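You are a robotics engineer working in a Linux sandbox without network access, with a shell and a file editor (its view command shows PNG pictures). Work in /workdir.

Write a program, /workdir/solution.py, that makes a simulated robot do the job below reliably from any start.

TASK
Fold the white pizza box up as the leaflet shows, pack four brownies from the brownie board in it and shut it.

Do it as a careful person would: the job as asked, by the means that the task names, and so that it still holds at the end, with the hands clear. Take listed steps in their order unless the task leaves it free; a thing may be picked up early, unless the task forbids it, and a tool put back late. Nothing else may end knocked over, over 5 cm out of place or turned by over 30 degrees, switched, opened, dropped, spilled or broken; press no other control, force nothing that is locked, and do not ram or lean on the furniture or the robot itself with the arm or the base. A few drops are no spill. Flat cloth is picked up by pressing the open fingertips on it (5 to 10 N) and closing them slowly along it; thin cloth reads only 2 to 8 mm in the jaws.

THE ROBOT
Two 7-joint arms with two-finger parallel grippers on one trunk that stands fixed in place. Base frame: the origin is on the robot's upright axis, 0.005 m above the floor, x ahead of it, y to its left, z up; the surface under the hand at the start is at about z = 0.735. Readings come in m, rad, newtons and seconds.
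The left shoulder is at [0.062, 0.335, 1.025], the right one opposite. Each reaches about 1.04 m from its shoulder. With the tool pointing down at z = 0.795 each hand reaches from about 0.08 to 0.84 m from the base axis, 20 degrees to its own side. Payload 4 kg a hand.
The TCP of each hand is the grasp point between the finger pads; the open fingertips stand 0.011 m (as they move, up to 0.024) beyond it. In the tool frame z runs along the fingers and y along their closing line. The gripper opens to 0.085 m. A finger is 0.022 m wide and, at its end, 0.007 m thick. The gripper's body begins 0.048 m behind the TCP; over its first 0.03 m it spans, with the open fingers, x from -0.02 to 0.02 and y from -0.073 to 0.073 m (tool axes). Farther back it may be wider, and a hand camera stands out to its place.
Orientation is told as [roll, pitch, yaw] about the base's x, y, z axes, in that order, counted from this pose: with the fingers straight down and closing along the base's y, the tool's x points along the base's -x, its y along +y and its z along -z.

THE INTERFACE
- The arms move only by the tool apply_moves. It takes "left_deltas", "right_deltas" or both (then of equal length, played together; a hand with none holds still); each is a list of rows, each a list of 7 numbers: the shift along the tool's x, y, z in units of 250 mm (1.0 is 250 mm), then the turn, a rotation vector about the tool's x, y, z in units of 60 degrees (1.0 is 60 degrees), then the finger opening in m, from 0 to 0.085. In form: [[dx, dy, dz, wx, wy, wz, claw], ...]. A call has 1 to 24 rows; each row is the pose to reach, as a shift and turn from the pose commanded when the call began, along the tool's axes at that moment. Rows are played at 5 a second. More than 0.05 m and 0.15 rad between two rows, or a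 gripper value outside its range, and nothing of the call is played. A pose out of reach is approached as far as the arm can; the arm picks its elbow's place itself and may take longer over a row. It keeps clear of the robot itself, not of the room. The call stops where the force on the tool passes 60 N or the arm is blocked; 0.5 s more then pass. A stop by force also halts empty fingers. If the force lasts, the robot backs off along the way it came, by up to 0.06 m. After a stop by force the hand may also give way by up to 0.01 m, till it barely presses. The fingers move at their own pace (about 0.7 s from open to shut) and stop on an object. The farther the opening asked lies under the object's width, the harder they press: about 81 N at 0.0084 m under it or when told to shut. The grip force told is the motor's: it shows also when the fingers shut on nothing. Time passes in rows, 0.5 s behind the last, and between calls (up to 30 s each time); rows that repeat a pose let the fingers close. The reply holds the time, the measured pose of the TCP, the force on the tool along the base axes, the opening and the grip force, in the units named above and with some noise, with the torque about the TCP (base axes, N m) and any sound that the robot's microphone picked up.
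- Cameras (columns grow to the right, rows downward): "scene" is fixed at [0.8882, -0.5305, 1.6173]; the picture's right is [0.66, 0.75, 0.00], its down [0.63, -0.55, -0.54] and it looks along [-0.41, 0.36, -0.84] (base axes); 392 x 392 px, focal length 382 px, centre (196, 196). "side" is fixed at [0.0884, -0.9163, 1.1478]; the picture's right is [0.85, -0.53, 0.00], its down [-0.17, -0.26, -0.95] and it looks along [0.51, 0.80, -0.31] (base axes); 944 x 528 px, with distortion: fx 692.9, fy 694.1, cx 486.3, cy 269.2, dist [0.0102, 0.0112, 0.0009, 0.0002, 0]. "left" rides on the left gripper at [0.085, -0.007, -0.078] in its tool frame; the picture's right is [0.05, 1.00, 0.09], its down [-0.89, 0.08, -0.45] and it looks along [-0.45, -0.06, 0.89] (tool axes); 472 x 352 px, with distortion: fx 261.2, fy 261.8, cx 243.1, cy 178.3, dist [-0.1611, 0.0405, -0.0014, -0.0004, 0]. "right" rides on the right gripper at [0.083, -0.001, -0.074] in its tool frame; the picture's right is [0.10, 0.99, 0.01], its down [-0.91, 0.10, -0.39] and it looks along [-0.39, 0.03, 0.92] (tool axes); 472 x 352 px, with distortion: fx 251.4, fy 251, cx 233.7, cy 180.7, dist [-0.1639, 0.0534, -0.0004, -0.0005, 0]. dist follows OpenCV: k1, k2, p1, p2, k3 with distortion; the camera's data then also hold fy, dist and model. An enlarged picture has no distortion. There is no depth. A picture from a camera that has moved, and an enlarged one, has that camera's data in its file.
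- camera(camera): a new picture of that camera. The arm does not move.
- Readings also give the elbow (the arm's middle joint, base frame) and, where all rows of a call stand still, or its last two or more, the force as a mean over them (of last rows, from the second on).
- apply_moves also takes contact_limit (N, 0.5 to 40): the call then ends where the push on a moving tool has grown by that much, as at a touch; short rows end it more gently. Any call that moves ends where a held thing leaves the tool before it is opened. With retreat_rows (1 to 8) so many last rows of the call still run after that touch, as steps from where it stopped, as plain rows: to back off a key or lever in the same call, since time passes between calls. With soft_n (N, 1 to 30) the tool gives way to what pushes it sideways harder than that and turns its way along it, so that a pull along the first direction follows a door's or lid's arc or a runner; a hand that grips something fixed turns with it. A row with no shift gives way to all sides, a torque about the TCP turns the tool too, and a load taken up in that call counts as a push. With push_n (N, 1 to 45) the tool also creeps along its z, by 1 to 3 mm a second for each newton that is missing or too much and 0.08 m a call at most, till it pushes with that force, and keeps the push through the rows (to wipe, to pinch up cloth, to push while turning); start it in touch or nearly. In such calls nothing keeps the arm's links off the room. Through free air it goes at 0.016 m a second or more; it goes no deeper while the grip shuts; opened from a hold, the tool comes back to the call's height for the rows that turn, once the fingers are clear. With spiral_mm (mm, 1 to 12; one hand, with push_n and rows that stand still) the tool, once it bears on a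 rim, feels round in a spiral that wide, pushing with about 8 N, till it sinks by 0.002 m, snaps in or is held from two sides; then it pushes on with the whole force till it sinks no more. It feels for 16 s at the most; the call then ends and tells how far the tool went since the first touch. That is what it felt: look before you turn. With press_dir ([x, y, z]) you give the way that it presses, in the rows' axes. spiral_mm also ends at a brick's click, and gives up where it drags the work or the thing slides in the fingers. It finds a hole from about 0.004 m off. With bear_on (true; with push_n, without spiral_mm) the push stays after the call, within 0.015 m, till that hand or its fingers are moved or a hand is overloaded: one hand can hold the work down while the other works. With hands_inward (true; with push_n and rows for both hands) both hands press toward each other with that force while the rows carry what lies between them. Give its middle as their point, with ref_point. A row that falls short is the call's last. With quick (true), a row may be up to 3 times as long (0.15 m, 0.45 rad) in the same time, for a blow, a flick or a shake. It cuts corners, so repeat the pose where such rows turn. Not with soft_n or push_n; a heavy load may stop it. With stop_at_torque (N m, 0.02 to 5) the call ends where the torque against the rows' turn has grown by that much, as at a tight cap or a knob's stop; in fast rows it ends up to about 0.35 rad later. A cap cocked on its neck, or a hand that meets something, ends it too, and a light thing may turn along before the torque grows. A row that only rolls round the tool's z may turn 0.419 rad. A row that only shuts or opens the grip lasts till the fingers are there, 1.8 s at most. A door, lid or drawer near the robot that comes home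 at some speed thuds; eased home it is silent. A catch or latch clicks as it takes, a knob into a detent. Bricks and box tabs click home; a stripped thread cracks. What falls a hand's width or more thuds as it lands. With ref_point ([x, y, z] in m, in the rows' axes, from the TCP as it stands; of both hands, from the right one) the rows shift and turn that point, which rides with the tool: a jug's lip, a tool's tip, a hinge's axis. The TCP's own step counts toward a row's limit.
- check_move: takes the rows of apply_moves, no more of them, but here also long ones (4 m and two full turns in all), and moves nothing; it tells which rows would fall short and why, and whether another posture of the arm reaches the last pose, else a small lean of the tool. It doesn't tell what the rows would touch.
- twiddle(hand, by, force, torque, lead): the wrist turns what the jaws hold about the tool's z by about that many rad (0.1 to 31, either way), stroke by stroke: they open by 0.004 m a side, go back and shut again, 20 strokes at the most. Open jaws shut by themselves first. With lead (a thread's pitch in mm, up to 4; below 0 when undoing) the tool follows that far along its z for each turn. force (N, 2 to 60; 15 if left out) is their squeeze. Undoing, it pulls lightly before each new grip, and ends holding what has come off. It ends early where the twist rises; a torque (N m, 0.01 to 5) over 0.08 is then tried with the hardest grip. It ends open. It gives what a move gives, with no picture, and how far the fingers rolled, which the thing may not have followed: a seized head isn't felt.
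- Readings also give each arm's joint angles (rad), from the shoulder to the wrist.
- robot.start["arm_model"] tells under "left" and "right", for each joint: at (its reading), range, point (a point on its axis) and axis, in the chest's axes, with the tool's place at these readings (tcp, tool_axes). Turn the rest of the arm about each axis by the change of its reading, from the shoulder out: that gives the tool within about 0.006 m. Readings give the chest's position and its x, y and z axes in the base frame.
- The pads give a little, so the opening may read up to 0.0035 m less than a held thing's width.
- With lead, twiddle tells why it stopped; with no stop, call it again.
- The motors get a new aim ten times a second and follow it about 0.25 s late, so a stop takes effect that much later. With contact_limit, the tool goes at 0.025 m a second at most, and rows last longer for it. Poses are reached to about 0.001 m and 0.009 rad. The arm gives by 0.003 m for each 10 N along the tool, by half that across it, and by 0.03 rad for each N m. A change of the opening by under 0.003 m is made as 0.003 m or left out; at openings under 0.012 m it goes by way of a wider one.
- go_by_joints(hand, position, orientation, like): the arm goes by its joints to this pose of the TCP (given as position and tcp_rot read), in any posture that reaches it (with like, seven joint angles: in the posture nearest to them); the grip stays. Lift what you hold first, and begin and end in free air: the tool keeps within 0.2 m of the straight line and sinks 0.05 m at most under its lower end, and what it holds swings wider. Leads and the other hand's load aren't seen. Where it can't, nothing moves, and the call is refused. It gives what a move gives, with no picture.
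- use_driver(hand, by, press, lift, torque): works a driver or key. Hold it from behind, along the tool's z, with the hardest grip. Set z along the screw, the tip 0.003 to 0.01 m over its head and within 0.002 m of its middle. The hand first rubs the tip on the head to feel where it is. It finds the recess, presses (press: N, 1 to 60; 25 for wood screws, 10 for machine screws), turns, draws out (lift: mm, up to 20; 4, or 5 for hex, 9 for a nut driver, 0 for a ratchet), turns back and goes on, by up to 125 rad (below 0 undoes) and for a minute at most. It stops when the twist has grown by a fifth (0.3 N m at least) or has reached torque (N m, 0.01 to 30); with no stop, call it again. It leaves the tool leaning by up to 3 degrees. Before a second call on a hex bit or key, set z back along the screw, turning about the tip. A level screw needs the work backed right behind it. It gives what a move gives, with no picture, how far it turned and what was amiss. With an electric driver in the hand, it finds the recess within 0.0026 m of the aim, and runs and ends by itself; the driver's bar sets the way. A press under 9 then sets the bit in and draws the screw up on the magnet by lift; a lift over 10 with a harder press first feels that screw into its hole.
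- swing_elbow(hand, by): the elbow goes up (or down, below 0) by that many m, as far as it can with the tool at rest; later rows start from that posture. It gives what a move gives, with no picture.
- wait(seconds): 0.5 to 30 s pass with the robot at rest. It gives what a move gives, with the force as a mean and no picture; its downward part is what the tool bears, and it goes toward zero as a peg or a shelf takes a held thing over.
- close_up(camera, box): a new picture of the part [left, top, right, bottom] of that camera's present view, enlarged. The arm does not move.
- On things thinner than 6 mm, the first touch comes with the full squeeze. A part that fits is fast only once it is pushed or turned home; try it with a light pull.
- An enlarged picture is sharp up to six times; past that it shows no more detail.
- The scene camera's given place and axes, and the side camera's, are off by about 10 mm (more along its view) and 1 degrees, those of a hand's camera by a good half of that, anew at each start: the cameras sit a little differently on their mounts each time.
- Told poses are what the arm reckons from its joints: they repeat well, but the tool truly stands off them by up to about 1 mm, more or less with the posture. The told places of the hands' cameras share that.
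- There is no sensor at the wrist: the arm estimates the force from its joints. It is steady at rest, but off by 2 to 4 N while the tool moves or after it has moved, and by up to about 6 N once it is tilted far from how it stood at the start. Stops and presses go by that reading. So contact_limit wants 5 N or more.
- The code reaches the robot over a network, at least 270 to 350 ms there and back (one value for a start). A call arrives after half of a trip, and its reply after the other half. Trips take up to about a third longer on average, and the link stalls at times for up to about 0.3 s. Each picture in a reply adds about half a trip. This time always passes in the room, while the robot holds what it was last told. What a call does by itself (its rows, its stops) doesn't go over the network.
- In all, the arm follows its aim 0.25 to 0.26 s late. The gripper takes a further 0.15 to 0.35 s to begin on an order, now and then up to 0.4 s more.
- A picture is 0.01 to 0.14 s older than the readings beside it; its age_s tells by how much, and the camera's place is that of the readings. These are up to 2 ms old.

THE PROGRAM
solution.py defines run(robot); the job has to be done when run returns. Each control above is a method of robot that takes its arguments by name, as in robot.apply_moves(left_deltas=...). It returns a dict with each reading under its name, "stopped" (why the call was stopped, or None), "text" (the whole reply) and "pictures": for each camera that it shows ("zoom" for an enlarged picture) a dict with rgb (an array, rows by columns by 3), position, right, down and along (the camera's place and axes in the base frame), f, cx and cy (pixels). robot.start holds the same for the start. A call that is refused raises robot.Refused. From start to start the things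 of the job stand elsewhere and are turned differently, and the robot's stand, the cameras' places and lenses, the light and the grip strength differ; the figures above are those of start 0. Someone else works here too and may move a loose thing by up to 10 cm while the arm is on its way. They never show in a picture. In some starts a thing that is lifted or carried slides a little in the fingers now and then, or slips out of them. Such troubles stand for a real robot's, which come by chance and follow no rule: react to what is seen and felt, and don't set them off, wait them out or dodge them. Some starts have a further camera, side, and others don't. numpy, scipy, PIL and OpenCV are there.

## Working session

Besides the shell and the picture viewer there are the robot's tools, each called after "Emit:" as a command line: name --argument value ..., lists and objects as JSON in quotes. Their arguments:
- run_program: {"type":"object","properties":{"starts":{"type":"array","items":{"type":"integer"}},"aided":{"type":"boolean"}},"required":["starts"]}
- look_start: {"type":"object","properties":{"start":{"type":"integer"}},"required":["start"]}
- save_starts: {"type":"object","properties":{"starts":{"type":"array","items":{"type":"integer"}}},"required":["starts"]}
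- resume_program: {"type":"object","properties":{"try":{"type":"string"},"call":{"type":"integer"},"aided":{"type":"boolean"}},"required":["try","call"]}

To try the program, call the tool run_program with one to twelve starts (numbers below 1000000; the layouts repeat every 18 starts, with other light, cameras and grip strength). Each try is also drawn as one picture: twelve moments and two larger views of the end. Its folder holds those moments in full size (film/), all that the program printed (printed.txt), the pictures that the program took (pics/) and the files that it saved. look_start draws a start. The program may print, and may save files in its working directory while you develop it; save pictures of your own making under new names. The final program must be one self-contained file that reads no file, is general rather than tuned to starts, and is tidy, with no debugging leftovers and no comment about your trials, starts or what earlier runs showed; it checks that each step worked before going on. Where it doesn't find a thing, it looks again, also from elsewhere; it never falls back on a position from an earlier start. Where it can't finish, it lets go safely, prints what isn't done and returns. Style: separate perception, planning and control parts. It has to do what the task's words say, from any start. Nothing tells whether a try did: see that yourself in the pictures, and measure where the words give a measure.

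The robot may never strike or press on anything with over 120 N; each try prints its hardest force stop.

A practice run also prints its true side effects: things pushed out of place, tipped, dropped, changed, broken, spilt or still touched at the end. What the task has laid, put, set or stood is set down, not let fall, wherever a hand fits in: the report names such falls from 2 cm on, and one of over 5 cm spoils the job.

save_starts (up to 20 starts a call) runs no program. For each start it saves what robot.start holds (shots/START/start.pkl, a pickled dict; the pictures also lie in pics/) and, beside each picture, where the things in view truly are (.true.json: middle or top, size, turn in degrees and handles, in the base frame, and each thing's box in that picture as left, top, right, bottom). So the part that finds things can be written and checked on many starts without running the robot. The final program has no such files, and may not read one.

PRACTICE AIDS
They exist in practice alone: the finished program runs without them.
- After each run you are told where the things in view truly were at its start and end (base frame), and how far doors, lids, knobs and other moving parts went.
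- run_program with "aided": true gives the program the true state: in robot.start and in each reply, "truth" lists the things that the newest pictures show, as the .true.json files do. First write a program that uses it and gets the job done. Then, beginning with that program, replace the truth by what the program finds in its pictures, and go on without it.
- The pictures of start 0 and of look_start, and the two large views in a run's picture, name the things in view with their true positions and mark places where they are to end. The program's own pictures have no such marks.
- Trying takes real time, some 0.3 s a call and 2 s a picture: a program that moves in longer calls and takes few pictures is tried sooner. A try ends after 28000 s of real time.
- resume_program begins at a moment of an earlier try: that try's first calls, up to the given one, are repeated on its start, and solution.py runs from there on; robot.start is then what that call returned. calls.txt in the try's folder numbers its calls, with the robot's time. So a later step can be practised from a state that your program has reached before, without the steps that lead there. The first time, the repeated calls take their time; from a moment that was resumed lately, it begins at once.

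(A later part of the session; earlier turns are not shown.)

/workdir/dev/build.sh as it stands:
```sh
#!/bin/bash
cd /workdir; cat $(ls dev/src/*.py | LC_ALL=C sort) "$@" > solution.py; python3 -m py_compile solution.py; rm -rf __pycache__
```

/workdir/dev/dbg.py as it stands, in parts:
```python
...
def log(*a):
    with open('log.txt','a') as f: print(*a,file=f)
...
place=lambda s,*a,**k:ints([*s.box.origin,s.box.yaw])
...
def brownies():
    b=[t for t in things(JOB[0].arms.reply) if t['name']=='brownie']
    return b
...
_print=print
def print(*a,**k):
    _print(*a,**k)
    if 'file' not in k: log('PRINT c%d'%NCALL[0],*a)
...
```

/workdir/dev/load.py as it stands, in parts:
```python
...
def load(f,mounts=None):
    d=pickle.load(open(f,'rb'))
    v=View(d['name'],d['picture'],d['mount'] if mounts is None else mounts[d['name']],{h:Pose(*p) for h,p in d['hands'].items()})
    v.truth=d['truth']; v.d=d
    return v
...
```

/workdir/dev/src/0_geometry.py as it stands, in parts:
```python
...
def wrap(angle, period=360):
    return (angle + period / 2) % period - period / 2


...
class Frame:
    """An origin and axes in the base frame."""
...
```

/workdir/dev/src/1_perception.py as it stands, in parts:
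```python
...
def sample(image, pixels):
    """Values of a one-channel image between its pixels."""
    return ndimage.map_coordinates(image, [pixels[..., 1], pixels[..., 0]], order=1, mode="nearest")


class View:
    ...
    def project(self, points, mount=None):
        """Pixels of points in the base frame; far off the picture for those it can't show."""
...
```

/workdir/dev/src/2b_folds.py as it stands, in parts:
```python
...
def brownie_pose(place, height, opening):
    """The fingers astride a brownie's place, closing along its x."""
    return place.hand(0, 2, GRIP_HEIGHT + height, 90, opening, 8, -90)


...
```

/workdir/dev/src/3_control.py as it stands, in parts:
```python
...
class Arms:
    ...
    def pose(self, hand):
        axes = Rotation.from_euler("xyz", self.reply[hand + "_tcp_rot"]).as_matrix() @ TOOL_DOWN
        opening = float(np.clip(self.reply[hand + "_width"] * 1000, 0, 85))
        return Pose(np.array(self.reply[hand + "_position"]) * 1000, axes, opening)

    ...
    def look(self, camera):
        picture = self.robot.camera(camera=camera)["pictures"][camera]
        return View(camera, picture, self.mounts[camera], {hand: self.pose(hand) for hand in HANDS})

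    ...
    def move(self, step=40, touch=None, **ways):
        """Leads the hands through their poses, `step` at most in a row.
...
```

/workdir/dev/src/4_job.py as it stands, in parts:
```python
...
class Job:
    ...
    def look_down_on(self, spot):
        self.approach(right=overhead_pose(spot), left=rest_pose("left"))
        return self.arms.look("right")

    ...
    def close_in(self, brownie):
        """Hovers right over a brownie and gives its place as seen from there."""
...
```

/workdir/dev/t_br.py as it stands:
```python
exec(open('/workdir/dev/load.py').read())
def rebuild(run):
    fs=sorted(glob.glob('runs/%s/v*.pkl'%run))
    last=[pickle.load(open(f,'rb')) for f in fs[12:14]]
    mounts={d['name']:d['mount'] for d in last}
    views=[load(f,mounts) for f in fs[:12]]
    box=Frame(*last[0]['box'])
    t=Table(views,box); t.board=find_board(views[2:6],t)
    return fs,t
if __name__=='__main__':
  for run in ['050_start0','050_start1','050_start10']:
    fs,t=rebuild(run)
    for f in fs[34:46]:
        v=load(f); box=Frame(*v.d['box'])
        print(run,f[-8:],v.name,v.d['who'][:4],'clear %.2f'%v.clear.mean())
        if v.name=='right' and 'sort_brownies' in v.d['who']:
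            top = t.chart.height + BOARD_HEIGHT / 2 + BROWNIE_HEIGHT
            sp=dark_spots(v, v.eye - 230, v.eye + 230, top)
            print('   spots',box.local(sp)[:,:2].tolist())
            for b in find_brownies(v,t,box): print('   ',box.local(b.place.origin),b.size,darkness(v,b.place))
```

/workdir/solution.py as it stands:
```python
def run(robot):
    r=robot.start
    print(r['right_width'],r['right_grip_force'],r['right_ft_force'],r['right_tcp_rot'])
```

View /workdir/pics/m.png

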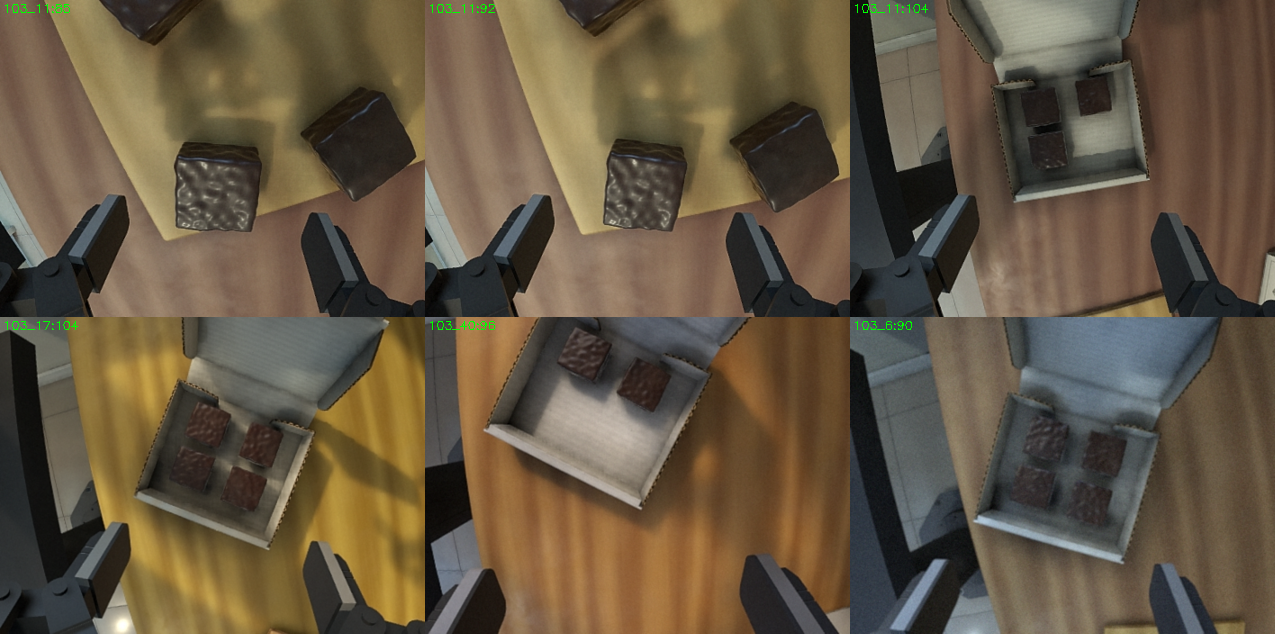

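```bash
cd /workdir && for r in 096_start2 097_start2 098_start2 099_start2; do echo "=== $r"; sed -n '/^def code0/,/^def run/p' runs/$r/solution.py | head -32 | cut -c1-170; cut -c1-420 runs/$r/printed.txt | head -14; done
```

```text
=== 096_start2
def code0(j,A):
    A.move(right=[A.pose('right').shifted(160*UP).opened(85)])
    A.look('right')
    B=[t for t in brownies() if t['centre'][1]<0]
    def near(p):
        A.look('right'); t=min(brownies(),key=lambda t:np.linalg.norm(np.array(t['centre'])*1000-p.origin)); return t
    class S: pass
    def goto(t,diag):
        S.size=t['size'][0]*1000*(1.414 if diag else 1); S.z0=t['centre'][2]*1000
        S.place=Frame([*np.array(t['centre'][:2])*1000,t['foot_top_z'][0]*1000],wrap(t['yaw']+45*diag,90)); S.wide=min(85,S.size+15)
        A.travel(right=brownie_pose(S.place, 60, S.wide)); A.move(12,right=[brownie_pose(S.place,0,S.wide)])
    def close(q,n=5):
        c=NCALL[0]; S.w=S.size-q; A.move(right=[brownie_pose(S.place,0,S.w)]*n); e='!'*(NCALL[0]-c-1)
        A.feels_grip('right'); return 'q%.1f:%.1f/%.1f%s'%(q,S.size-A.pose('right').opening,np.mean(A.readings),e)
    def lift():
        A.move(10,right=[brownie_pose(S.place,18,S.w)]); t=near(S.place); a=t['centre'][2]*1000-S.z0-18
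        if a>-8: A.move(10,right=[brownie_pose(S.place.sub(0,y,yaw=y),18,S.w) for y in (20,-20,20,-20,20,0)]); t=near(S.place)
        A.move(5,right=[brownie_pose(S.place,0,S.w)]); return '[%.0f %.0f t%d y%d]'%(a,t['centre'][2]*1000-S.z0-18,t['tilt'],wrap(t['yaw']-S.place.yaw,90))
    def leave():
        A.move(right=[A.commanded['right'].opened(S.wide)]*4); A.move(right=[A.commanded['right'].shifted(60*UP)])
    goto(B[0],0)
    P=lambda q,z=0:brownie_pose(S.place,z,S.size-q)
    sq=lambda:S.size-A.pose('right').opening
    Q=np.arange(2,9.5,0.27)
    o=[]
    for q in Q:
        A.move(right=[P(-8)]*4); c=NCALL[0]; A.move(right=[P(q)]); a=sq(); A.move(right=[P(q)]*9)
        o.append('%.1f:%.1f,%.1f%s'%(q,q-a,q-sq(),'!'*(NCALL[0]-c-2)))
    _print('plain',' '.join(o)); o=[]
    A.move(right=[P(-8)]*4); A.move(right=[P(-8,50)])
    for q in Q:
        A.move(right=[P(-8,50)]*4); c=NCALL[0]; A.move(right=[P(q,50)]); a=sq(); A.move(right=[P(q,50)]*5)
plain 2.0:0.4,0.4 2.3:-2.1,-2.1 2.5:0.1,0.1 2.8:0.4,0.4 3.1:-0.1,-0.1 3.4:0.5,0.5 3.6:0.0,0.0 3.9:0.3,0.3 4.2:0.6,1.0 4.4:0.0,0.0 4.7:0.3,0.7 5.0:-0.2,-0.2 5.2:0.4,0.0 5.5:0.7,0.7 5.8:-0.2,0.1! 6.1:0.3,0.3 6.3:-0.1,-0.1 6.6:0.2,0.2! 6.9:0.5,0.5 7.1:-0.1,-0.1! 7.4:0.2,0.7 7.7:-0.3,0.1 7.9:0.3,0.3 8.2:-2.2,-1.8 8.5:0.5,0.5! 8.8:-0.1,-0.1 9.0:0.6,0.6! 9.3:0.1,0.1
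free 2.0:-0.4,-0.4 2.3:-0.1,-0.1 2.5:0.1,0.1 2.8:0.4,0.4 3.1:-0.1,-0.1 3.4:0.1,0.1 3.6:0.0,0.0 3.9:0.3,0.3 4.2:-0.2,-0.2 4.4:0.0,0.0 4.7:0.3,0.3 5.0:0.6,0.6 5.2:-0.5,0.0 5.5:-0.2,-0.2 5.8:0.6,0.6 6.1:-0.3,-0.3 6.3:-0.1,-0.1 6.6:0.2,0.2 6.9:0.5,0.5 7.1:-0.1,-0.5 7.4:0.2,0.2 7.7:0.5,0.5 7.9:-0.5,-0.5 8.2:-0.2,-0.2 8.5:0.5,0.1 8.8:0.4,0.4 9.0:-0.2,-0.2 9.3:0.1,0.1
=== 097_start2
def code0(j,A):
    A.move(right=[A.pose('right').shifted(160*UP).opened(85)])
    A.look('right')
    B=[t for t in brownies() if t['centre'][1]<0.02]
    def near(p): return min(brownies(),key=lambda t:np.linalg.norm(np.array(t['centre'])*1000-p))
    def trial(t,diag,q,z=4,lean=8,y=2,step=10):
        t=near(np.array(t['centre'])*1000); z0=t['centre'][2]*1000
        size=t['size'][0]*1000*(1.414 if diag else 1); wide=min(85,size+15)
        pl=Frame([*np.array(t['centre'][:2])*1000,t['foot_top_z'][0]*1000],wrap(t['yaw']+45*diag,90))
        P=lambda h,w,pl=pl:pl.hand(0,y,z+h,90,w,lean,-90)
        A.travel(right=P(45,wide)); A.move(12,right=[P(0,wide)]+[P(0,size+8)]*4); c=NCALL[0]
        w=size-q; A.move(right=[P(0,w)]); A.move(right=[P(0,w)]*9); e='!'*(NCALL[0]-c-2); f=A.reply['right_grip_force']
        d=lambda:near(pl.origin)['centre'][2]*1000-z0-18
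        A.move(step,right=[P(18,w)]); a=d()
        A.move(20,right=[P(18,w,pl.sub(0,k,yaw=k)) for k in (10,-10,10,-10,10,0) if a>-15]+[P(18,w)]*15); b=d(); u=near(pl.origin)
        A.move(5,right=[P(-b if b>-15 else 18,w)]); A.move(right=[A.commanded['right'].opened(wide)]*4+[P(45,wide)])
        return '%.0f,%.0f/%.1f%s'%(a,b,f,e)+(' t%d'%u['tilt'] if u['tilt']>2 else '')
    for c in [(0,3,4),(0,3,13),(0,3,1.5,0,0),(0,3,4,8,2,2),(0,3,9,0,0),(1,5,4,8,1),(1,9.5,4,8,1),(1,9.5,4,0,0),(1,9.5,12,0,0),(0,3,4),(0,3,13)]:
        _print(c,*[trial(t,*c) for t in B],sep='  ')

def run(robot):
(0, 3, 4)  -12,-18/1.0  -2,-18/1.4  -8,-18/1.8  -15,-18/0.3
(0, 3, 13)  -11,-18/1.2  -6,-18/1.5  -8,-18/0.6  -8,-18/1.7
(0, 3, 1.5, 0, 0)  -18,-18/0.0  -3,-18/0.9  -1,-18/1.9  -7,-18/0.7
(0, 3, 4, 8, 2, 2)  -18,-18/1.8  -13,-18/1.4  -18,-18/1.0  -18,-18/0.9
(0, 3, 9, 0, 0)  -13,-18/0.7  -6,-18/1.4  -5,-18/2.0  -7,-18/0.5
(1, 5, 4, 8, 1)  -7,-18/1.7  -3,-18/0.5  -4,-18/1.4!  -4,-18/0.6
(1, 9.5, 4, 8, 1)  -8,-18/1.4  0,-1/0.6  0,-1/1.4  -1,-12/1.6
(1, 9.5, 4, 0, 0)  -2,-18/0.8!  0,-1/1.2  0,0/1.6  0,-2/1.7!
(1, 9.5, 12, 0, 0)  -2,-18/1.5  0,-1/1.0  -1,-1/0.9!  -2,-18/1.1!
(0, 3, 4)  -14,-18/1.2!  -2,-18/1.5  -5,-18/1.2  -8,-18/1.6
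(0, 3, 13)  -18,-18/0.4  -7,-18/0.4  -5,-18/1.4  -8,-18/1.4
=== 098_start2
def code0(j,A):
    A.move(right=[A.pose('right').shifted(160*UP).opened(85)])
    A.look('right')
    B=[t for t in brownies() if t['centre'][1]<0]
    def near(p):
        A.look('right'); t=min(brownies(),key=lambda t:np.linalg.norm(np.array(t['centre'])*1000-p.origin)); return t
    class S: pass
    def goto(t,diag):
        S.size=t['size'][0]*1000*(1.414 if diag else 1); S.z0=t['centre'][2]*1000
        S.place=Frame([*np.array(t['centre'][:2])*1000,t['foot_top_z'][0]*1000],wrap(t['yaw']+45*diag,90)); S.wide=min(85,S.size+15)
        A.travel(right=brownie_pose(S.place, 60, S.wide)); A.move(12,right=[brownie_pose(S.place,0,S.wide)])
    def close(q,n=5):
        c=NCALL[0]; S.w=S.size-q; A.move(right=[brownie_pose(S.place,0,S.w)]*n); e='!'*(NCALL[0]-c-1)
        A.feels_grip('right'); return 'q%.1f:%.1f/%.1f%s'%(q,S.size-A.pose('right').opening,np.mean(A.readings),e)
    def lift():
        A.move(10,right=[brownie_pose(S.place,18,S.w)]); t=near(S.place); a=t['centre'][2]*1000-S.z0-18
        if a>-8: A.move(10,right=[brownie_pose(S.place.sub(0,y,yaw=y),18,S.w) for y in (20,-20,20,-20,20,0)]); t=near(S.place)
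        A.move(5,right=[brownie_pose(S.place,0,S.w)]); return '[%.0f %.0f t%d y%d]'%(a,t['centre'][2]*1000-S.z0-18,t['tilt'],wrap(t['yaw']-S.place.yaw,90))
    def leave():
        A.move(right=[A.commanded['right'].opened(S.wide)]*4); A.move(right=[A.commanded['right'].shifted(60*UP)])
    P=lambda q,z=0:brownie_pose(S.place,z,S.size-q)
    sq=lambda:S.size-A.pose('right').opening
    PATS={'single':([8]*11,0,{}),'steps1':([-1.3,1.8,4.9]+[8]*11,0,{}),'steps4':([-1.3]*4+[1.8]*4+[4.9]*4+[8]*11,0,{}),'wiggle':([8]*11,0.4,{}),
     'ramp':(list(np.linspace(-4,8,13))+[8]*10,0,{}),'half':([-0.5]*5+[8]*11,0,{}),'quick':([8]*11,0,{'quick':True}),'two':([3]*9+[8]*11,0,{})}
    R={k:[] for k in PATS}
    for t in B[:3]:
        goto(t,0)
        for rep in range(10):
            for k,(qs,wig,opt) in PATS.items():
                A.move(right=[P(-8)]*4)
                A.send({'right':[P(q,wig*((i+1)%2)) for i,q in enumerate(qs)]},opt)
                m=re.search(r"stopped in row (\d+)",A.reply['text'])
single 2 !5 + !9 1 !9 !8 1 0 0 | 1 !9 1 1 1 1 1 1 !8 2 | !5 !8 1 !8 2 !8 !9 1 1 !8 |
steps1 . . . !9 . . . . !9 . | . . . !13 . . . !10 . + | . . !8 . . . . . + . |
steps4 !10 . . . . . . . . !20 | . !20 . + . . . . + . | . . . . . !18 . . !20 . |
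wiggle !5 . . . . . + . . !8 | !8 . . . . !9 . !8 !9 . | !11 . . + . . . . . . |
ramp . . . . . . + . . !23 | . . + + . + . !16 . !19 | . !16 . . !15 . + !15 . . |
half !10 . !10 . . !13 . . . + | + . . . . . . . . . | . . . . . . . . !12 . |
quick . !5 . . . . . . . . | . . . . . + !9 . . . | . . . . . !8 . . + . |
two . . . . . . . . . . | . . . . . . !15 . . . | . . . . . . . . . !15 |
=== 099_start2
def code0(j,A):
    A.move(right=[A.pose('right').shifted(160*UP).opened(85)])
    A.look('right')
    B=[t for t in brownies() if t['centre'][1]<0]
    def near(p):
        A.look('right'); t=min(brownies(),key=lambda t:np.linalg.norm(np.array(t['centre'])*1000-p.origin)); return t
    class S: pass
    def goto(t,diag):
        S.size=t['size'][0]*1000*(1.414 if diag else 1); S.z0=t['centre'][2]*1000
        S.place=Frame([*np.array(t['centre'][:2])*1000,t['foot_top_z'][0]*1000],wrap(t['yaw']+45*diag,90)); S.wide=min(85,S.size+15)
        A.travel(right=brownie_pose(S.place, 60, S.wide)); A.move(12,right=[brownie_pose(S.place,0,S.wide)])
    def close(q,n=5):
        c=NCALL[0]; S.w=S.size-q; A.move(right=[brownie_pose(S.place,0,S.w)]*n); e='!'*(NCALL[0]-c-1)
        A.feels_grip('right'); return 'q%.1f:%.1f/%.1f%s'%(q,S.size-A.pose('right').opening,np.mean(A.readings),e)
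    def lift():
        A.move(10,right=[brownie_pose(S.place,18,S.w)]); t=near(S.place); a=t['centre'][2]*1000-S.z0-18
        if a>-8: A.move(10,right=[brownie_pose(S.place.sub(0,y,yaw=y),18,S.w) for y in (20,-20,20,-20,20,0)]); t=near(S.place)
        A.move(5,right=[brownie_pose(S.place,0,S.w)]); return '[%.0f %.0f t%d y%d]'%(a,t['centre'][2]*1000-S.z0-18,t['tilt'],wrap(t['yaw']-S.place.yaw,90))
    def leave():
        A.move(right=[A.commanded['right'].opened(S.wide)]*4); A.move(right=[A.commanded['right'].shifted(60*UP)])
    P=lambda q,z=0:brownie_pose(S.place,z,S.size-q)
    sq=lambda:S.size-A.pose('right').opening
    PATS={'n%dd%.1f'%(n,d):[8.7]*n+[8.7-d]*10 for n,d in ((1,1.3),(2,1.3),(3,1.3),(2,0.7),(1,2.6),(2,2.6),(1,0.1))}
    R={k:[] for k in PATS}
    for t in B[:3]:
        goto(t,0)
        for rep in range(11):
            for k,qs in PATS.items():
                A.move(right=[P(-8)]*4)
                A.send({'right':[P(q) for q in qs]},{})
                m=re.search(r"stopped in row (\d+)",A.reply['text'])
                R[k].append('!'+m.group(1) if m else '%.0f'%sq())
n1d1.3 8 8 7 7 7 8 7 7 7 7 7 | 7 7 7 7 7 7 6 6 8 7 7 | 8 7 7 7 7 7 7 8 7 7 7 |
n2d1.3 7 8 7 7 7 7 7 6 9 8 7 | 8 8 8 8 7 7 6 7 7 7 7 | 7 7 7 7 7 7 7 7 7 7 7 |
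n3d1.3 8 8 8 8 8 9 9 8 9 8 8 | 8 8 8 8 8 8 8 9 8 7 9 | 8 8 8 8 8 8 8 8 8 8 7 |
n2d0.7 8 8 8 8 8 8 8 8 8 8 8 | 8 8 8 8 10 8 7 8 8 8 8 | 8 8 8 8 8 8 8 8 8 8 8 |
n1d2.6 6 6 6 6 6 6 6 6 6 6 6 | 6 6 6 6 6 6 5 6 6 6 6 | 6 6 6 6 6 6 6 6 6 6 6 |
n2d2.6 6 6 6 6 6 6 6 6 6 6 6 | 6 5 6 6 6 6 6 6 6 6 6 | 6 6 6 6 6 6 6 6 6 6 6 |
n1d0.1 8 10 8 10 9 !7 8 !6 !9 !8 8 | 10 !5 !9 !5 8 9 9 8 9 8 8 | !8 !9 8 8 8 8 !7 8 9 9 !8 |
```

```bash
cd /workdir && for r in 082_start2 083_start2 084_start2 085_start3 086_start3 087_start3; do echo "=== $r"; cut -c1-520 runs/$r/printed.txt | head -9; done
```

```text
=== 082_start2
q3 2.4 F1.1 [-18 -18 t0 s48] q4 3.6 F0.7 [-18 -18 t0 s48] q5 4.4 F1.2 [-18 -18 t0 s48] q6 5.7 F0.7 [-14 -18 t0 s48] q7 6.4 F0.9 [-11 -18 t0 s48] q8 8.0 F1.4 [-1 -6 t13 s48]
q3 2.8 F1.0 [-8 -18 t0 s48] q4 3.6 F1.0 [-4 -18 t0 s48] q5 4.4 F1.1 [-4 -18 t0 s48] q6 5.2 F1.5 [-2 -18 t0 s48] q7 6.4 F1.1 [0 0 t0 s48] q8 7.2 F1.1 [-8 -18 t0 s48]
-0.1 3 sq29.6 68.4 1020.5 ['fingers rolled: 0.0', 'strokes: 0', 'stopped: the grip shut on nothing']
{'name': 'brownie', 'centre': [0.503, -0.205, 0.761], 'size': [0.048, 0.048, 0.026], 'yaw': -26.0, 'tilt': 0, 'foot_top_z': [0.747, 0.774]}
-0.3 2 sq22.4 0.1 1028.6 ['fingers rolled: -0.297', 'strokes: 1']
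{'name': 'brownie', 'centre': [0.504, -0.206, 0.761], 'size': [0.048, 0.048, 0.026], 'yaw': -9.0, 'tilt': 0, 'foot_top_z': [0.747, 0.774]}
-4 3 sq23.6 51.7 1039.5 ['fingers rolled: 0.0', 'strokes: 0', 'stopped: the grip shut on nothing']
{'name': 'brownie', 'centre': [0.538, -0.075, 0.761], 'size': [0.048, 0.048, 0.026], 'yaw': -102.0, 'tilt': 0, 'foot_top_z': [0.747, 0.774]}
=== 083_start2
q5 4.4/1.6 4.4/0.8 4.4/1.4 4.4/0.8 4.4/0.6 4.8/1.0 4.4/1.0 4.4/1.8 [-18 t0 0.8] [-18 t0 0.3] [-18 t0 0.7] [-18 t0 0.6] [-18 t0 1.7] [ 2.7  0.2 -0.9] moved [-18 t0]
q7 8.0/1.0 8.4/1.5 8.4/1.2 8.4/1.7 8.4/1.7 8.4/1.4 8.4/1.7 8.4/1.1 [-1 t0 1.4] [-1 t0 1.6] [-1 t0 1.4] [-1 t0 1.5] [-1 t0 1.6] [-1.3 -0.8 -0.5] moved [-1 t0]
q9 9.2/1.9 8.8/2.1 8.8/2.0 8.8/2.0 8.8/1.8 8.8/1.7 8.8/1.7 8.8/2.5 [0 t0 2.2] [0 t0 2.0] [0 t0 1.8] [0 t0 1.8] [0 t0 2.4] [-0.2  1.3  0.3] moved [-1 t0]
q11 10.4/4.0 10.4/3.0 10.4/3.2 10.4/3.7 10.4/2.9 10.4/3.4 10.4/3.2 10.4/3.0 [-1 t0 2.7] [-1 t0 2.8] [-1 t0 2.6] [-1 t0 3.8] [-1 t0 3.3] [-0.9  2.4 -1.8] moved [-1 t0]
=== 084_start2
diag q-2.2:-2.5/0.0 q1.0:0.2/0.4 q4.2:4.3/0.5 q7.4:7.5/0.5 [-4 -18 t0 y-42] q10.6:9.9/1.2 [0 -14 t1 y-38] q13.8:13.4/2.2 q17.0:18.3/5.3 q7.4:7.5/0.6 q4.2:4.3/0.5
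diag q8.0:8.3/1.0 [-1 -1 t0 y-44] q-8.0:-8.9/0.0 q8.0:7.9/1.1 [0 -1 t0 y-44]
face q-2.0:-1.6/0.0 q1.2:1.3/0.8 q3.3:4.0/1.7 [-13 -13 t1 y0] q6.0:6.7/1.0 [0 0 t0 y0] q8.7:8.4/1.8 [0 0 t0 y0]
face q-2.0:-2.4/0.1 q1.2:0.4/0.9 q2.4:2.4/1.7 [-14 -14 t1 y0] q4.0:4.0/0.9! [-9 -9 t1 y0] q6.0:5.7/1.3! [-2 -18 t0 y0]
=== 085_start3
6 BW91 L62 LF49 w0.0 F(1,0,1) e(0.3 -2.9 0.2 0.2) R -3,-2,-2 0
7 BW89 L64 LF49 w0.0 F(1,-1,2) e(0.3 -2.9 0.2 0.2) R 1,1,0 46
8 BW85 L75 LF50 w0.0 F(1,-2,1) e(0.3 -2.9 0.2 0.2) R -1,-2,0 46
9 BW88 L70 LF58 w0.0 F(2,1,0) e(0.8 -3.8 0.2 0.2) R -1,-2,1 46
10 BW86 L74 LF109 w0.0 F(2,4,-1) e(-0.1 -4.3 0.2 0.2) R 1,-5,3 47
11 BW87 L82 LF109 w0.0 F(2,2,0) e(-0.1 -4.3 0.2 0.2) R -1,-4,2 46
12 BW90 L78 LF60 w0.0 F(2,-2,-1) e(0.7 -9.6 0.2 0.2) R 0,1,0 54
13 BW87 L87 LF50 w0.0 F(2,-2,-1) e(1.1 -8.3 0.2 0.2) R -3,-6,20 59
BW? L50 LF52 LLW90 RLW90 w85.0 F(2,-2,0) e(0.5 -0.2 0.2 0.6) False
=== 086_start3
11 BW86 L83 LF108 w0.0 F(2,2,0) e(1.3 -4.7 0.2 0.2) R 0,-4,2 -59,52 -15,67
12 BW87 L82 LF91 w0.0 F(1,0,1) e(0.9 -6.0 0.2 0.2) R -1,0,1 -65,51 -13,70
12 BW86 L80 LF85 w0.0 F(1,-1,1) e(0.6 -7.4 0.2 0.2) R 0,0,2 -69,52 -16,70
12 BW86 L80 LF81 w0.0 F(1,-2,1) e(0.7 -9.6 0.2 0.2) R 0,0,2 -71,52 -18,70
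12 BW88 L80 LF73 w0.0 F(1,-2,0) e(0.7 -9.6 0.2 0.2) R -1,-1,1 -76,51 -24,68
12 BW88 L80 LF65 w0.0 F(1,-2,0) e(0.7 -9.6 0.2 0.2) R 0,1,2 -80,52 -28,68
12 BW88 L81 LF59 w0.0 F(1,-2,0) e(0.7 -9.6 0.2 0.2) R -1,-1,1 -86,51 -33,67
=== 087_start3
10 BW85 L74 LF107 w0.0 F(2,3,-1) e(1.3 -4.7 0.2 0.2) R 0,-7,2 -55,75 -14,98
11 BW86 L83 LF108 w0.0 F(2,2,0) e(1.3 -4.7 0.2 0.2) R 0,-4,2 -59,52 -15,67
12 BW86 L82 LF112 w0.0 F(2,3,0) e(0.8 -3.8 0.2 0.2) R -2,-6,10 -60,57 -8,64
13 BW89 L92 LF88 w0.0 F(2,-2,0) e(0.4 -5.2 0.2 0.2) R 0,2,4 -65,49 -21,44
BW87 L94 LF86 LLW? RLW89 w84.7 F(2,-2,1) e(-3.1 0.2 0.2 -0.0) True
BW87 L94 LF86 LLW90 RLW89 w84.7 F(2,-2,0) e(-3.1 0.2 0.2 -0.0)
```

```bash
cd /workdir && cat > /tmp/ex1 <<'EOF'
j.look_down_on(j.table.board.place.origin)
B=[t for t in brownies()]
def near(p): return min(brownies(),key=lambda t:np.linalg.norm(np.array(t['centre'])*1000-p))
def plc(t): return Frame([*np.array(t['centre'][:2])*1000,t['foot_top_z'][0]*1000],wrap(t['yaw'],90))
def est(pl):
    j.close_in(Block(pl,48)); return '<%.1f>'%j.note[1].size
for t,share in zip(B,LEVELS):
    j.look_down_on(j.table.board.place.origin)
    pl=plc(t); z0=t['centre'][2]*1000; size=t['size'][0]*1000; w=size*(1-share); o=[est(pl)]
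    for k in range(24):
        pl=plc(near(pl.origin)); P=lambda h,w:brownie_pose(pl,h,w)
        A.move(12,right=[P(0,size+12)]+[P(0,size+8)]*4); c=NCALL[0]
        A.move(right=[P(0,w-0.7)]*2+[P(0,w)]*8); q=size-A.pose('right').opening
        A.move(5,right=[P(10,w)]*20); s=10+z0-near(pl.origin)['centre'][2]*1000; q2=size-A.pose('right').opening
        o.append('%.0f%s:%.0f%s'%(q,'>%.0f'%q2 if abs(q2-q)>1 else '',s,'!'*(NCALL[0]-c-2)))
        A.move(5,right=[P(0,w)]*2+[P(0,size+12)]*3)
        if k%8==7: o.append(est(pl))
    _print(share,size,*o)
EOF
python3 dev/resume.py 100_2:60:271 "LEVELS=(0.125,0.145,0.16,0.175)
$(cat /tmp/ex1)"
```

```text
[('100_2:60:271', 597.7)]
```

Emit:
resume_program --try "100_start2" --call 271 --aided true

```text
start 2: the program ran to its end; ended at 1864 s after 457 calls; force stops 0; side effects: brownie broken; brownie broken; picture: runs/112_start2/film.png
truly, at the start (base frame, m): white pizza box middle [0.477, 0.198, 0.736], turned -92.0 degrees; brownie middle [0.445, -0.04, 0.761], turned -142.0 degrees; white pizza box inside top [0.479, 0.198, 0.737], turned -92.0 degrees; brownie middle [0.418, -0.147, 0.761], turned 60.0 degrees; brownie middle [0.503, -0.207, 0.761], turned -26.0 degrees; brownie middle [0.539, -0.077, 0.761], turned -102.0 degrees; brownie board middle [0.472, -0.126, 0.741], turned 67.0 degrees; white pizza box back wall middle [0.575, 0.194, 0.736], turned to -0.0 degrees (shut 90.0, open 0.0); white pizza box right side middle [0.473, 0.09, 0.736], turned to 0.0 degrees (shut 90.0, open 0.0); white pizza box right back ear middle [0.57, 0.086, 0.736], turned to 0.0 degrees (shut 90.0, open 0.0); box leaflet middle [0.759, -0.16, 0.867], turned -87.0 degrees; white pizza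 box front wall middle [0.379, 0.202, 0.736], turned to -0.0 degrees (shut 90.0, open 0.0); white pizza box left side middle [0.481, 0.306, 0.736], turned to 0.0 degrees (shut 90.0, open 0.0); white pizza box left back ear middle [0.579, 0.302, 0.736], turned to 0.0 degrees (shut 90.0, open 0.0); white pizza box lid middle [0.668, 0.191, 0.736], turned to 0.0 degrees (shut 90.0, open 0.0); white pizza box right front ear middle [0.372, 0.094, 0.736], turned to -0.0 degrees (shut 90.0, open 0.0)
truly, at the end (base frame, m): white pizza box middle [0.46, 0.241, 0.736], turned -20.0 degrees; brownie middle [0.464, -0.03, 0.761], turned -142.0 degrees; white pizza box inside top [0.46, 0.243, 0.737], turned -20.0 degrees; brownie middle [0.431, -0.15, 0.761], turned 60.0 degrees; brownie middle [0.523, -0.212, 0.761], turned -26.0 degrees; brownie middle [0.553, -0.069, 0.761], turned -102.0 degrees; brownie board middle [0.472, -0.126, 0.741], turned 67.0 degrees; white pizza box lid flap middle [0.509, 0.377, 0.912], turned to 48.9 degrees (shut 90.0, open 0.0); white pizza box left lid wing middle [0.424, 0.38, 0.836], turned to 94.5 degrees (shut 90.0, open 0.0); white pizza box lid middle [0.505, 0.366, 0.829], turned to 39.0 degrees (shut 90.0, open 0.0); box leaflet middle [0.759, -0.16, 0.867], turned -87.0 degrees; white pizza box right lid wing middle [0.577, 0.324, 0.836], turned to 89.5 degrees (shut 90.0, open 0.0); white pizza box right front ear middle [0.491, 0.152, 0.758], turned to 89.5 degrees (shut 90.0, open 0.0); white pizza box wall top middle [0.435, 0.172, 0.78], turned to 80.5 degrees (shut 90.0, open 0.0); white pizza box front wall middle [0.433, 0.169, 0.758], turned to 89.4 degrees (shut 90.0, open 0.0); white pizza box inner wall middle [0.436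, 0.176, 0.759], turned to 98.4 degrees (shut 90.0, open 0.0)
truly, parts that move: white pizza box back wall turns from 90 (shut) to 0 (open) degrees: -0 at the start, -0.3 to 85.6 on the way, 34.1 at the end; white pizza box right side turns from 90 (shut) to 0 (open) degrees: 0 at the start, 0 to 139.7 on the way, 88.6 at the end; white pizza box right back ear turns from 90 (shut) to 0 (open) degrees: 0 at the start, -11.1 to 172 on the way, 95 at the end; white pizza box front wall turns from 90 (shut) to 0 (open) degrees: -0 at the start, -0 to 90.7 on the way, 89.4 at the end; white pizza box left side turns from 90 (shut) to 0 (open) degrees: 0 at the start, 0 to 142.2 on the way, 88.6 at the end; white pizza box left back ear turns from 90 (shut) to 0 (open) degrees: 0 at the start, -17.4 to 171.9 on the way, 92.5 at the end; white pizza box lid turns from 90 (shut) to 0 (open) degrees: 0 at the start, 0 to 83 on the way, 39 at the end; white pizza box right front ear turns from 90 (shut) to 0 (open) degrees: -0 at the start, -11.2 to 145 on the way, 89.5 at the end
0.125 48.0 <45.6> 6:10 6:10 6:10 6:10 6:10 6:10 6:10 6:10 <45.1> 6:10 6:10 6:10 6:10 6:10 6:10 6:10 6:10 <45.1> 6:10 6:10 6:10 6:10 6:10 6:10 6:10 6:10 <45.6>
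0.145 48.0 <45.6> 7:0 7:0 7:1 7:0 6:10 7:10 7:10 7:10 <41.0> 7:10 7:10 7:10 6:10 7:10 7:10 6:10 7:10 <41.5> 7:10 7:10 6:10 7:10 7:10 7:10 7:10 6:10 <41.5>
0.16 48.0 <46.0> 8:0 8:0 8:0 7:0 8:1 8:0 7:1 8:0 <45.1> 8:1 8:0 8:1 8:1 8:1 8:1 8:1 8:1 <45.6> 8:1 8:1 8:1 8:1 8:1 7:1 8:0 7:1 <46.0>
0.175 48.0 <46.0> 8:1 8:1 8:1 8:1 8:1 8:1 8:1 9:1 <46.0> 9:1 8:1 8:1 8:1 8:1 8:1 8:1 8:10 <41.0> 8:10 8:10 8:10 8:10 9:10 8:10 8:10 8:10 <41.0>
```

```bash
cd /workdir && python3 - <<'EOF'
import pickle,numpy as np,glob
for r in sorted(glob.glob('/workdir/runs/103_*')):
    o=[]
    for f in sorted(glob.glob(r+'/v*.pkl'))[60:]:
        d=pickle.load(open(f,'rb'))
        if 'lift' in d['who']: o.append('%.1f'%d['hands']['right'][2])
    print(r[-2:],' '.join(a+'>'+b for a,b in zip(o[::2],o[1::2])))
EOF
sed -n 362,371p runs/103_start39/calls.txt | tr '\n' ';'
cat > /tmp/ex2 <<'EOF'
j.look_down_on(j.table.board.place.origin)
B=[t for t in brownies()]
def near(p): return min(brownies(),key=lambda t:np.linalg.norm(np.array(t['centre'])*1000-p))
def plc(t): return Frame([*np.array(t['centre'][:2])*1000,t['foot_top_z'][0]*1000],wrap(t['yaw'],90))
def est(pl):
    j.close_in(Block(pl,48)); return j.note[1].size
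for t,(name,calls) in zip(B,PATS):
    j.look_down_on(j.table.board.place.origin)
    pl=plc(t); size=t['size'][0]*1000; s0=est(pl); o=''
    for k in range(N):
        pl=plc(near(pl.origin)); P=lambda q:brownie_pose(pl,0,size-q)
        A.move(12,right=[P(-12)]+[P(-8)]*3); e=''
        for qs in calls:
            c=NCALL[0]; A.move(right=[P(q+0.3*np.sin(k)) for q in qs]); e+='!'*(NCALL[0]-c-1)
        d=size-A.pose('right').opening-calls[-1][-1]-0.3*np.sin(k)
        o+=e+('.' if abs(d+0.3)<0.8 else '(%+.1f)'%d)
        if k%5==4:
            if est(pl)<s0-2.2: o+=' BROKEN by %d'%(k+1); break
    _print(name,o)
EOF
python3 dev/resume.py 100_2:60:271 "N=80; PATS=[('single',[[8]*9]),('two',[[3.5]*6+[8]*8]),('three',[[1.2]*5+[4.6]*5+[8]*8]),('two+',[[3.5]*6+[8.3]*6+[7.9]*3])]
$(cat /tmp/ex2)"
```

```text
11 46.7>46.7 46.7>46.7 46.7>46.7 41.2>40.9 40.1>40.1 40.5>40.5 40.5>40.1
17 45.6>45.6 46.8>46.4 47.3>46.8 40.7>40.3 40.7>40.7 40.3>40.3
38 46.8>46.8 46.8>46.3 46.8>46.8 46.8>46.8 40.0>40.0 40.0>40.0 39.3>39.3
39 46.4>46.8 45.2>45.2 45.6>46.0 47.2>47.2 39.4>38.6 40.6>41.0 40.6>40.6 39.4>39.8
40 43.2>43.2 43.6>43.6 43.6>43.6 38.4>38.4 37.2>37.2 38.4>38.0
41 44.8>44.8 44.5>44.5 44.5>44.5 44.5>44.5
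44 44.8>44.5 44.5>44.5 44.8>44.5 44.8>44.5
45 44.6>44.6 44.3>44.3 38.9>38.9 38.9>38.9 38.9>38.9 38.9>38.9 38.9>38.9
49 46.8>46.8 46.8>46.8 40.9>40.9 40.9>40.9 40.9>40.9 38.9>38.9
50 46.4>47.2 48.0>48.0 41.3>41.3 40.0>40.0 41.3>40.8 42.0>42.0 40.8>40.8 39.2>38.8 40.4>40.0
52 41.5>41.5 41.2>41.2 43.2>43.2 43.5>43.5
t6 45.6>45.6 46.0>45.6 45.6>45.6 46.0>45.6
362 773.3 s apply_moves;363 774.9 s apply_moves;364 776.4 s apply_moves;365 779.0 s apply_moves;366 779.3 s camera;367 784.4 s apply_moves;368 784.8 s camera;369 787.1 s apply_moves;370 788.5 s apply_moves;371 789.9 s apply_moves;[('100_2:60:271', 597.7)]
```

Emit:
resume_program --try "100_start2" --call 271 --aided true

```text
start 2: the program ran to its end; ended at 1443 s after 355 calls; force stops 0; side effects: brownie broken; brownie broken; brownie broken; brownie was dropped, not set down; brownie was dropped, not set down; brownie was dropped, not set down; picture: runs/113_start2/film.png
truly, at the start (base frame, m): white pizza box middle [0.477, 0.198, 0.736], turned -92.0 degrees; brownie middle [0.445, -0.04, 0.761], turned -142.0 degrees; white pizza box inside top [0.479, 0.198, 0.737], turned -92.0 degrees; brownie middle [0.418, -0.147, 0.761], turned 60.0 degrees; brownie middle [0.503, -0.207, 0.761], turned -26.0 degrees; brownie middle [0.539, -0.077, 0.761], turned -102.0 degrees; brownie board middle [0.472, -0.126, 0.741], turned 67.0 degrees; white pizza box back wall middle [0.575, 0.194, 0.736], turned to -0.0 degrees (shut 90.0, open 0.0); white pizza box right side middle [0.473, 0.09, 0.736], turned to 0.0 degrees (shut 90.0, open 0.0); white pizza box right back ear middle [0.57, 0.086, 0.736], turned to 0.0 degrees (shut 90.0, open 0.0); box leaflet middle [0.759, -0.16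, 0.867], turned -87.0 degrees; white pizza box front wall middle [0.379, 0.202, 0.736], turned to -0.0 degrees (shut 90.0, open 0.0); white pizza box left side middle [0.481, 0.306, 0.736], turned to 0.0 degrees (shut 90.0, open 0.0); white pizza box left back ear middle [0.579, 0.302, 0.736], turned to 0.0 degrees (shut 90.0, open 0.0); white pizza box lid middle [0.668, 0.191, 0.736], turned to 0.0 degrees (shut 90.0, open 0.0); white pizza box right front ear middle [0.372, 0.094, 0.736], turned to -0.0 degrees (shut 90.0, open 0.0)
truly, at the end (base frame, m): white pizza box middle [0.46, 0.241, 0.736], turned -20.0 degrees; brownie middle [0.44, -0.039, 0.761], turned -142.0 degrees; white pizza box inside top [0.46, 0.243, 0.737], turned -20.0 degrees; brownie middle [0.416, -0.123, 0.761], turned 60.0 degrees; brownie middle [0.504, -0.204, 0.761], turned -27.0 degrees; brownie middle [0.554, -0.022, 0.754], turned -111.0 degrees; brownie board middle [0.472, -0.126, 0.741], turned 67.0 degrees; white pizza box lid flap middle [0.509, 0.377, 0.912], turned to 48.9 degrees (shut 90.0, open 0.0); white pizza box left lid wing middle [0.424, 0.38, 0.836], turned to 94.5 degrees (shut 90.0, open 0.0); white pizza box lid middle [0.505, 0.366, 0.829], turned to 39.0 degrees (shut 90.0, open 0.0); white pizza box right lid wing middle [0.577, 0.324, 0.836], turned to 89.5 degrees (shut 90.0, open 0.0); box leaflet middle [0.759, -0.16, 0.867], turned -87.0 degrees; white pizza box wall top middle [0.435, 0.172, 0.78], turned to 80.5 degrees (shut 90.0, open 0.0); white pizza box front wall middle [0.433, 0.169, 0.758], turned to 89.4 degrees (shut 90.0, open 0.0); white pizza box inner wall middle [0.436, 0.176, 0.759], turned to 98.4 degrees (shut 90.0, open 0.0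); white pizza box right side middle [0.541, 0.211, 0.758], turned to 88.6 degrees (shut 90.0, open 0.0)
truly, parts that move: white pizza box back wall turns from 90 (shut) to 0 (open) degrees: -0 at the start, -0 to 34.1 on the way, 34.1 at the end; white pizza box right side turns from 90 (shut) to 0 (open) degrees: 0 at the start, 0 to 88.6 on the way, 88.6 at the end; white pizza box right back ear turns from 90 (shut) to 0 (open) degrees: 0 at the start, 0 to 95 on the way, 95 at the end; white pizza box front wall turns from 90 (shut) to 0 (open) degrees: -0 at the start, -0 to 89.4 on the way, 89.4 at the end; white pizza box left side turns from 90 (shut) to 0 (open) degrees: 0 at the start, 0 to 88.6 on the way, 88.6 at the end; white pizza box left back ear turns from 90 (shut) to 0 (open) degrees: 0 at the start, 0 to 92.5 on the way, 92.5 at the end; white pizza box lid turns from 90 (shut) to 0 (open) degrees: 0 at the start, 0 to 39 on the way, 39 at the end; white pizza box right front ear turns from 90 (shut) to 0 (open) degrees: -0 at the start, -0 to -0 on the way, -0 at the end
single ..!...!.!.... BROKEN by 10
two ....(+0.6).....(+1.4).(+0.6).(+0.5)...(+0.6).(+0.5).........!..!...(+0.5)...(+0.5)..........!.!.(+2.1).!. BROKEN by 55
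three ....!. BROKEN by 5
FAILED the brownie isn't where it was
```

```bash
cd /workdir && cat > /tmp/ex2 <<'EOF'
j.look_down_on(j.table.board.place.origin)
B=[t for t in brownies()]
def near(p): return min(brownies(),key=lambda t:np.linalg.norm(np.array(t['centre'])*1000-p))
def plc(t): return Frame([*np.array(t['centre'][:2])*1000,t['foot_top_z'][0]*1000],wrap(t['yaw'],90))
def wid(pl):
    v=A.look('right'); xs=np.arange(-28,28.1,0.25)
    g=np.mean([sample(v.grey,v.project(pl.at([(x,y,24) for x in xs]))) for y in range(14,21)],0)
    d=np.gradient(ndimage.gaussian_filter1d(np.log(g+6),2))
    return xs[160+np.argmax(d[160:])]-xs[np.argmin(d[:64])]
for t,(name,calls) in zip(B,PATS):
    j.look_down_on(j.table.board.place.origin)
    pl=plc(t); size=t['size'][0]*1000; j.close_in(Block(pl,48)); o=''
    P=lambda q:brownie_pose(pl,0,size-q)
    A.move(12,right=[P(-16)]*6); s0=wid(pl); bad=0
    for k in range(N):
        pl=plc(near(pl.origin)); A.move(right=[P(-8)]*3); e=''; ds=[]; r=0.5*np.sin(k)
        for qs in calls:
            c=NCALL[0]; A.move(right=[P(q+r) for q in qs]); e+='!'*(NCALL[0]-c-1)
            ds.append(size-A.pose('right').opening-qs[-1]-r); log(name,k,'%.2f %.2f g%.1f'%(size-qs[-1]-r,A.pose('right').opening,A.reply['right_grip_force']),e)
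        A.move(right=[P(-16)]*8); s=wid(pl); log('wid',s)
        o+=e+('.' if max(abs(np.array(ds)+0.2))<1 else '(%s)'%' '.join('%+.1f'%d for d in ds))
        bad=bad+1 if s<s0-2 else 0
        if bad: o+='[%.0f]'%(s-s0)
        if bad==2: break
    _print(name,s0,k,o)
EOF
python3 dev/resume.py 100_2:60:271 "N=70; PATS=[('single',[[8]*9]),('two',[[3.5]*4,[8]*8]),('three',[[1.2]*4,[4.6]*4,[8]*8]),('two+',[[3.5]*4,[8.3]*4+[7.9]*4])]
$(cat /tmp/ex2)"
```

```text
[('100_2:60:271', 597.7)]
```

Emit:
resume_program --try "100_start2" --call 271 --aided true

```text
start 2: the program ran to its end; ended at 2146 s after 886 calls; force stops 0; side effects: brownie broken; brownie broken; the hand isn't clear of brownie; picture: runs/114_start2/film.png
truly, at the start (base frame, m): white pizza box middle [0.477, 0.198, 0.736], turned -92.0 degrees; brownie middle [0.445, -0.04, 0.761], turned -142.0 degrees; white pizza box inside top [0.479, 0.198, 0.737], turned -92.0 degrees; brownie middle [0.418, -0.147, 0.761], turned 60.0 degrees; brownie middle [0.503, -0.207, 0.761], turned -26.0 degrees; brownie middle [0.539, -0.077, 0.761], turned -102.0 degrees; brownie board middle [0.472, -0.126, 0.741], turned 67.0 degrees; white pizza box back wall middle [0.575, 0.194, 0.736], turned to -0.0 degrees (shut 90.0, open 0.0); white pizza box right side middle [0.473, 0.09, 0.736], turned to 0.0 degrees (shut 90.0, open 0.0); white pizza box right back ear middle [0.57, 0.086, 0.736], turned to 0.0 degrees (shut 90.0, open 0.0); box leaflet middle [0.759, -0.16, 0.867], turned -87.0 degrees; white pizza box front wall middle [0.379, 0.202, 0.736], turned to -0.0 degrees (shut 90.0, open 0.0); white pizza box left side middle [0.481, 0.306, 0.736], turned to 0.0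 degrees (shut 90.0, open 0.0); white pizza box left back ear middle [0.579, 0.302, 0.736], turned to 0.0 degrees (shut 90.0, open 0.0); white pizza box lid middle [0.668, 0.191, 0.736], turned to 0.0 degrees (shut 90.0, open 0.0); white pizza box right front ear middle [0.372, 0.094, 0.736], turned to -0.0 degrees (shut 90.0, open 0.0)
truly, at the end (base frame, m): white pizza box middle [0.46, 0.241, 0.736], turned -20.0 degrees; brownie middle [0.443, -0.042, 0.761], turned -142.0 degrees; white pizza box inside top [0.46, 0.243, 0.737], turned -20.0 degrees; brownie middle [0.418, -0.129, 0.761], turned 60.0 degrees; brownie middle [0.502, -0.206, 0.761], turned -26.0 degrees; brownie middle [0.534, -0.064, 0.761], turned -102.0 degrees; brownie board middle [0.472, -0.126, 0.741], turned 67.0 degrees; white pizza box lid flap middle [0.509, 0.377, 0.912], turned to 48.9 degrees (shut 90.0, open 0.0); white pizza box left lid wing middle [0.424, 0.38, 0.836], turned to 94.5 degrees (shut 90.0, open 0.0); white pizza box lid middle [0.505, 0.366, 0.829], turned to 39.0 degrees (shut 90.0, open 0.0); white pizza box right lid wing middle [0.577, 0.324, 0.836], turned to 89.5 degrees (shut 90.0, open 0.0); box leaflet middle [0.759, -0.16, 0.867], turned -87.0 degrees; white pizza box front wall middle [0.433, 0.169, 0.758], turned to 89.4 degrees (shut 90.0, open 0.0); white pizza box wall top middle [0.435, 0.172, 0.78], turned to 80.5 degrees (shut 90.0, open 0.0); white pizza box inner wall middle [0.436, 0.176, 0.759], turned to 98.4 degrees (shut 90.0, open 0.0); white pizza box right side middle [0.541, 0.211, 0.758], turned to 88.6 degrees (shut 90.0, open 0.0)
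truly, parts that move: white pizza box back wall turns from 90 (shut) to 0 (open) degrees: -0 at the start, -0 to 34.1 on the way, 34.1 at the end; white pizza box right side turns from 90 (shut) to 0 (open) degrees: 0 at the start, 0 to 88.6 on the way, 88.6 at the end; white pizza box right back ear turns from 90 (shut) to 0 (open) degrees: 0 at the start, 0 to 95 on the way, 95 at the end; white pizza box front wall turns from 90 (shut) to 0 (open) degrees: -0 at the start, -0 to 89.4 on the way, 89.4 at the end; white pizza box left side turns from 90 (shut) to 0 (open) degrees: 0 at the start, 0 to 88.6 on the way, 88.6 at the end; white pizza box left back ear turns from 90 (shut) to 0 (open) degrees: 0 at the start, 0 to 92.5 on the way, 92.5 at the end; white pizza box lid turns from 90 (shut) to 0 (open) degrees: 0 at the start, 0 to 39 on the way, 39 at the end; white pizza box right front ear turns from 90 (shut) to 0 (open) degrees: -0 at the start, -0 to -0 on the way, -0 at the end
single 44.5 21 ..!..!.!..!..!...!.!.!..(+2.1)(+2.1)!.!.!.[-5].[-5]
two 45.25 69 ....!.....!.(+2.5 +0.7)....!.....!..!..!....!...(+1.1 -0.6)................(+2.1 +0.4).(+1.8 +0.5)!.!.........(+1.8 +0.1)!..(+2.0 +0.3).....
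three 45.25 4 !...!!.[-5].[-5]
two+ 45.25 69 ...(+2.1 +0.4)...!.(-0.8 +0.8)!...!........(-0.8 +0.8).(+2.2 +0.5)!...!....!.(-0.5 +1.1).(+2.0 +0.4).(+1.9 +0.3).(-0.4 +0.8).......!.(-0.8 +0.8)(-0.8 +0.8)!........!..!...!.(-0.3 +0.9)......(+1.4 +0.2)
```

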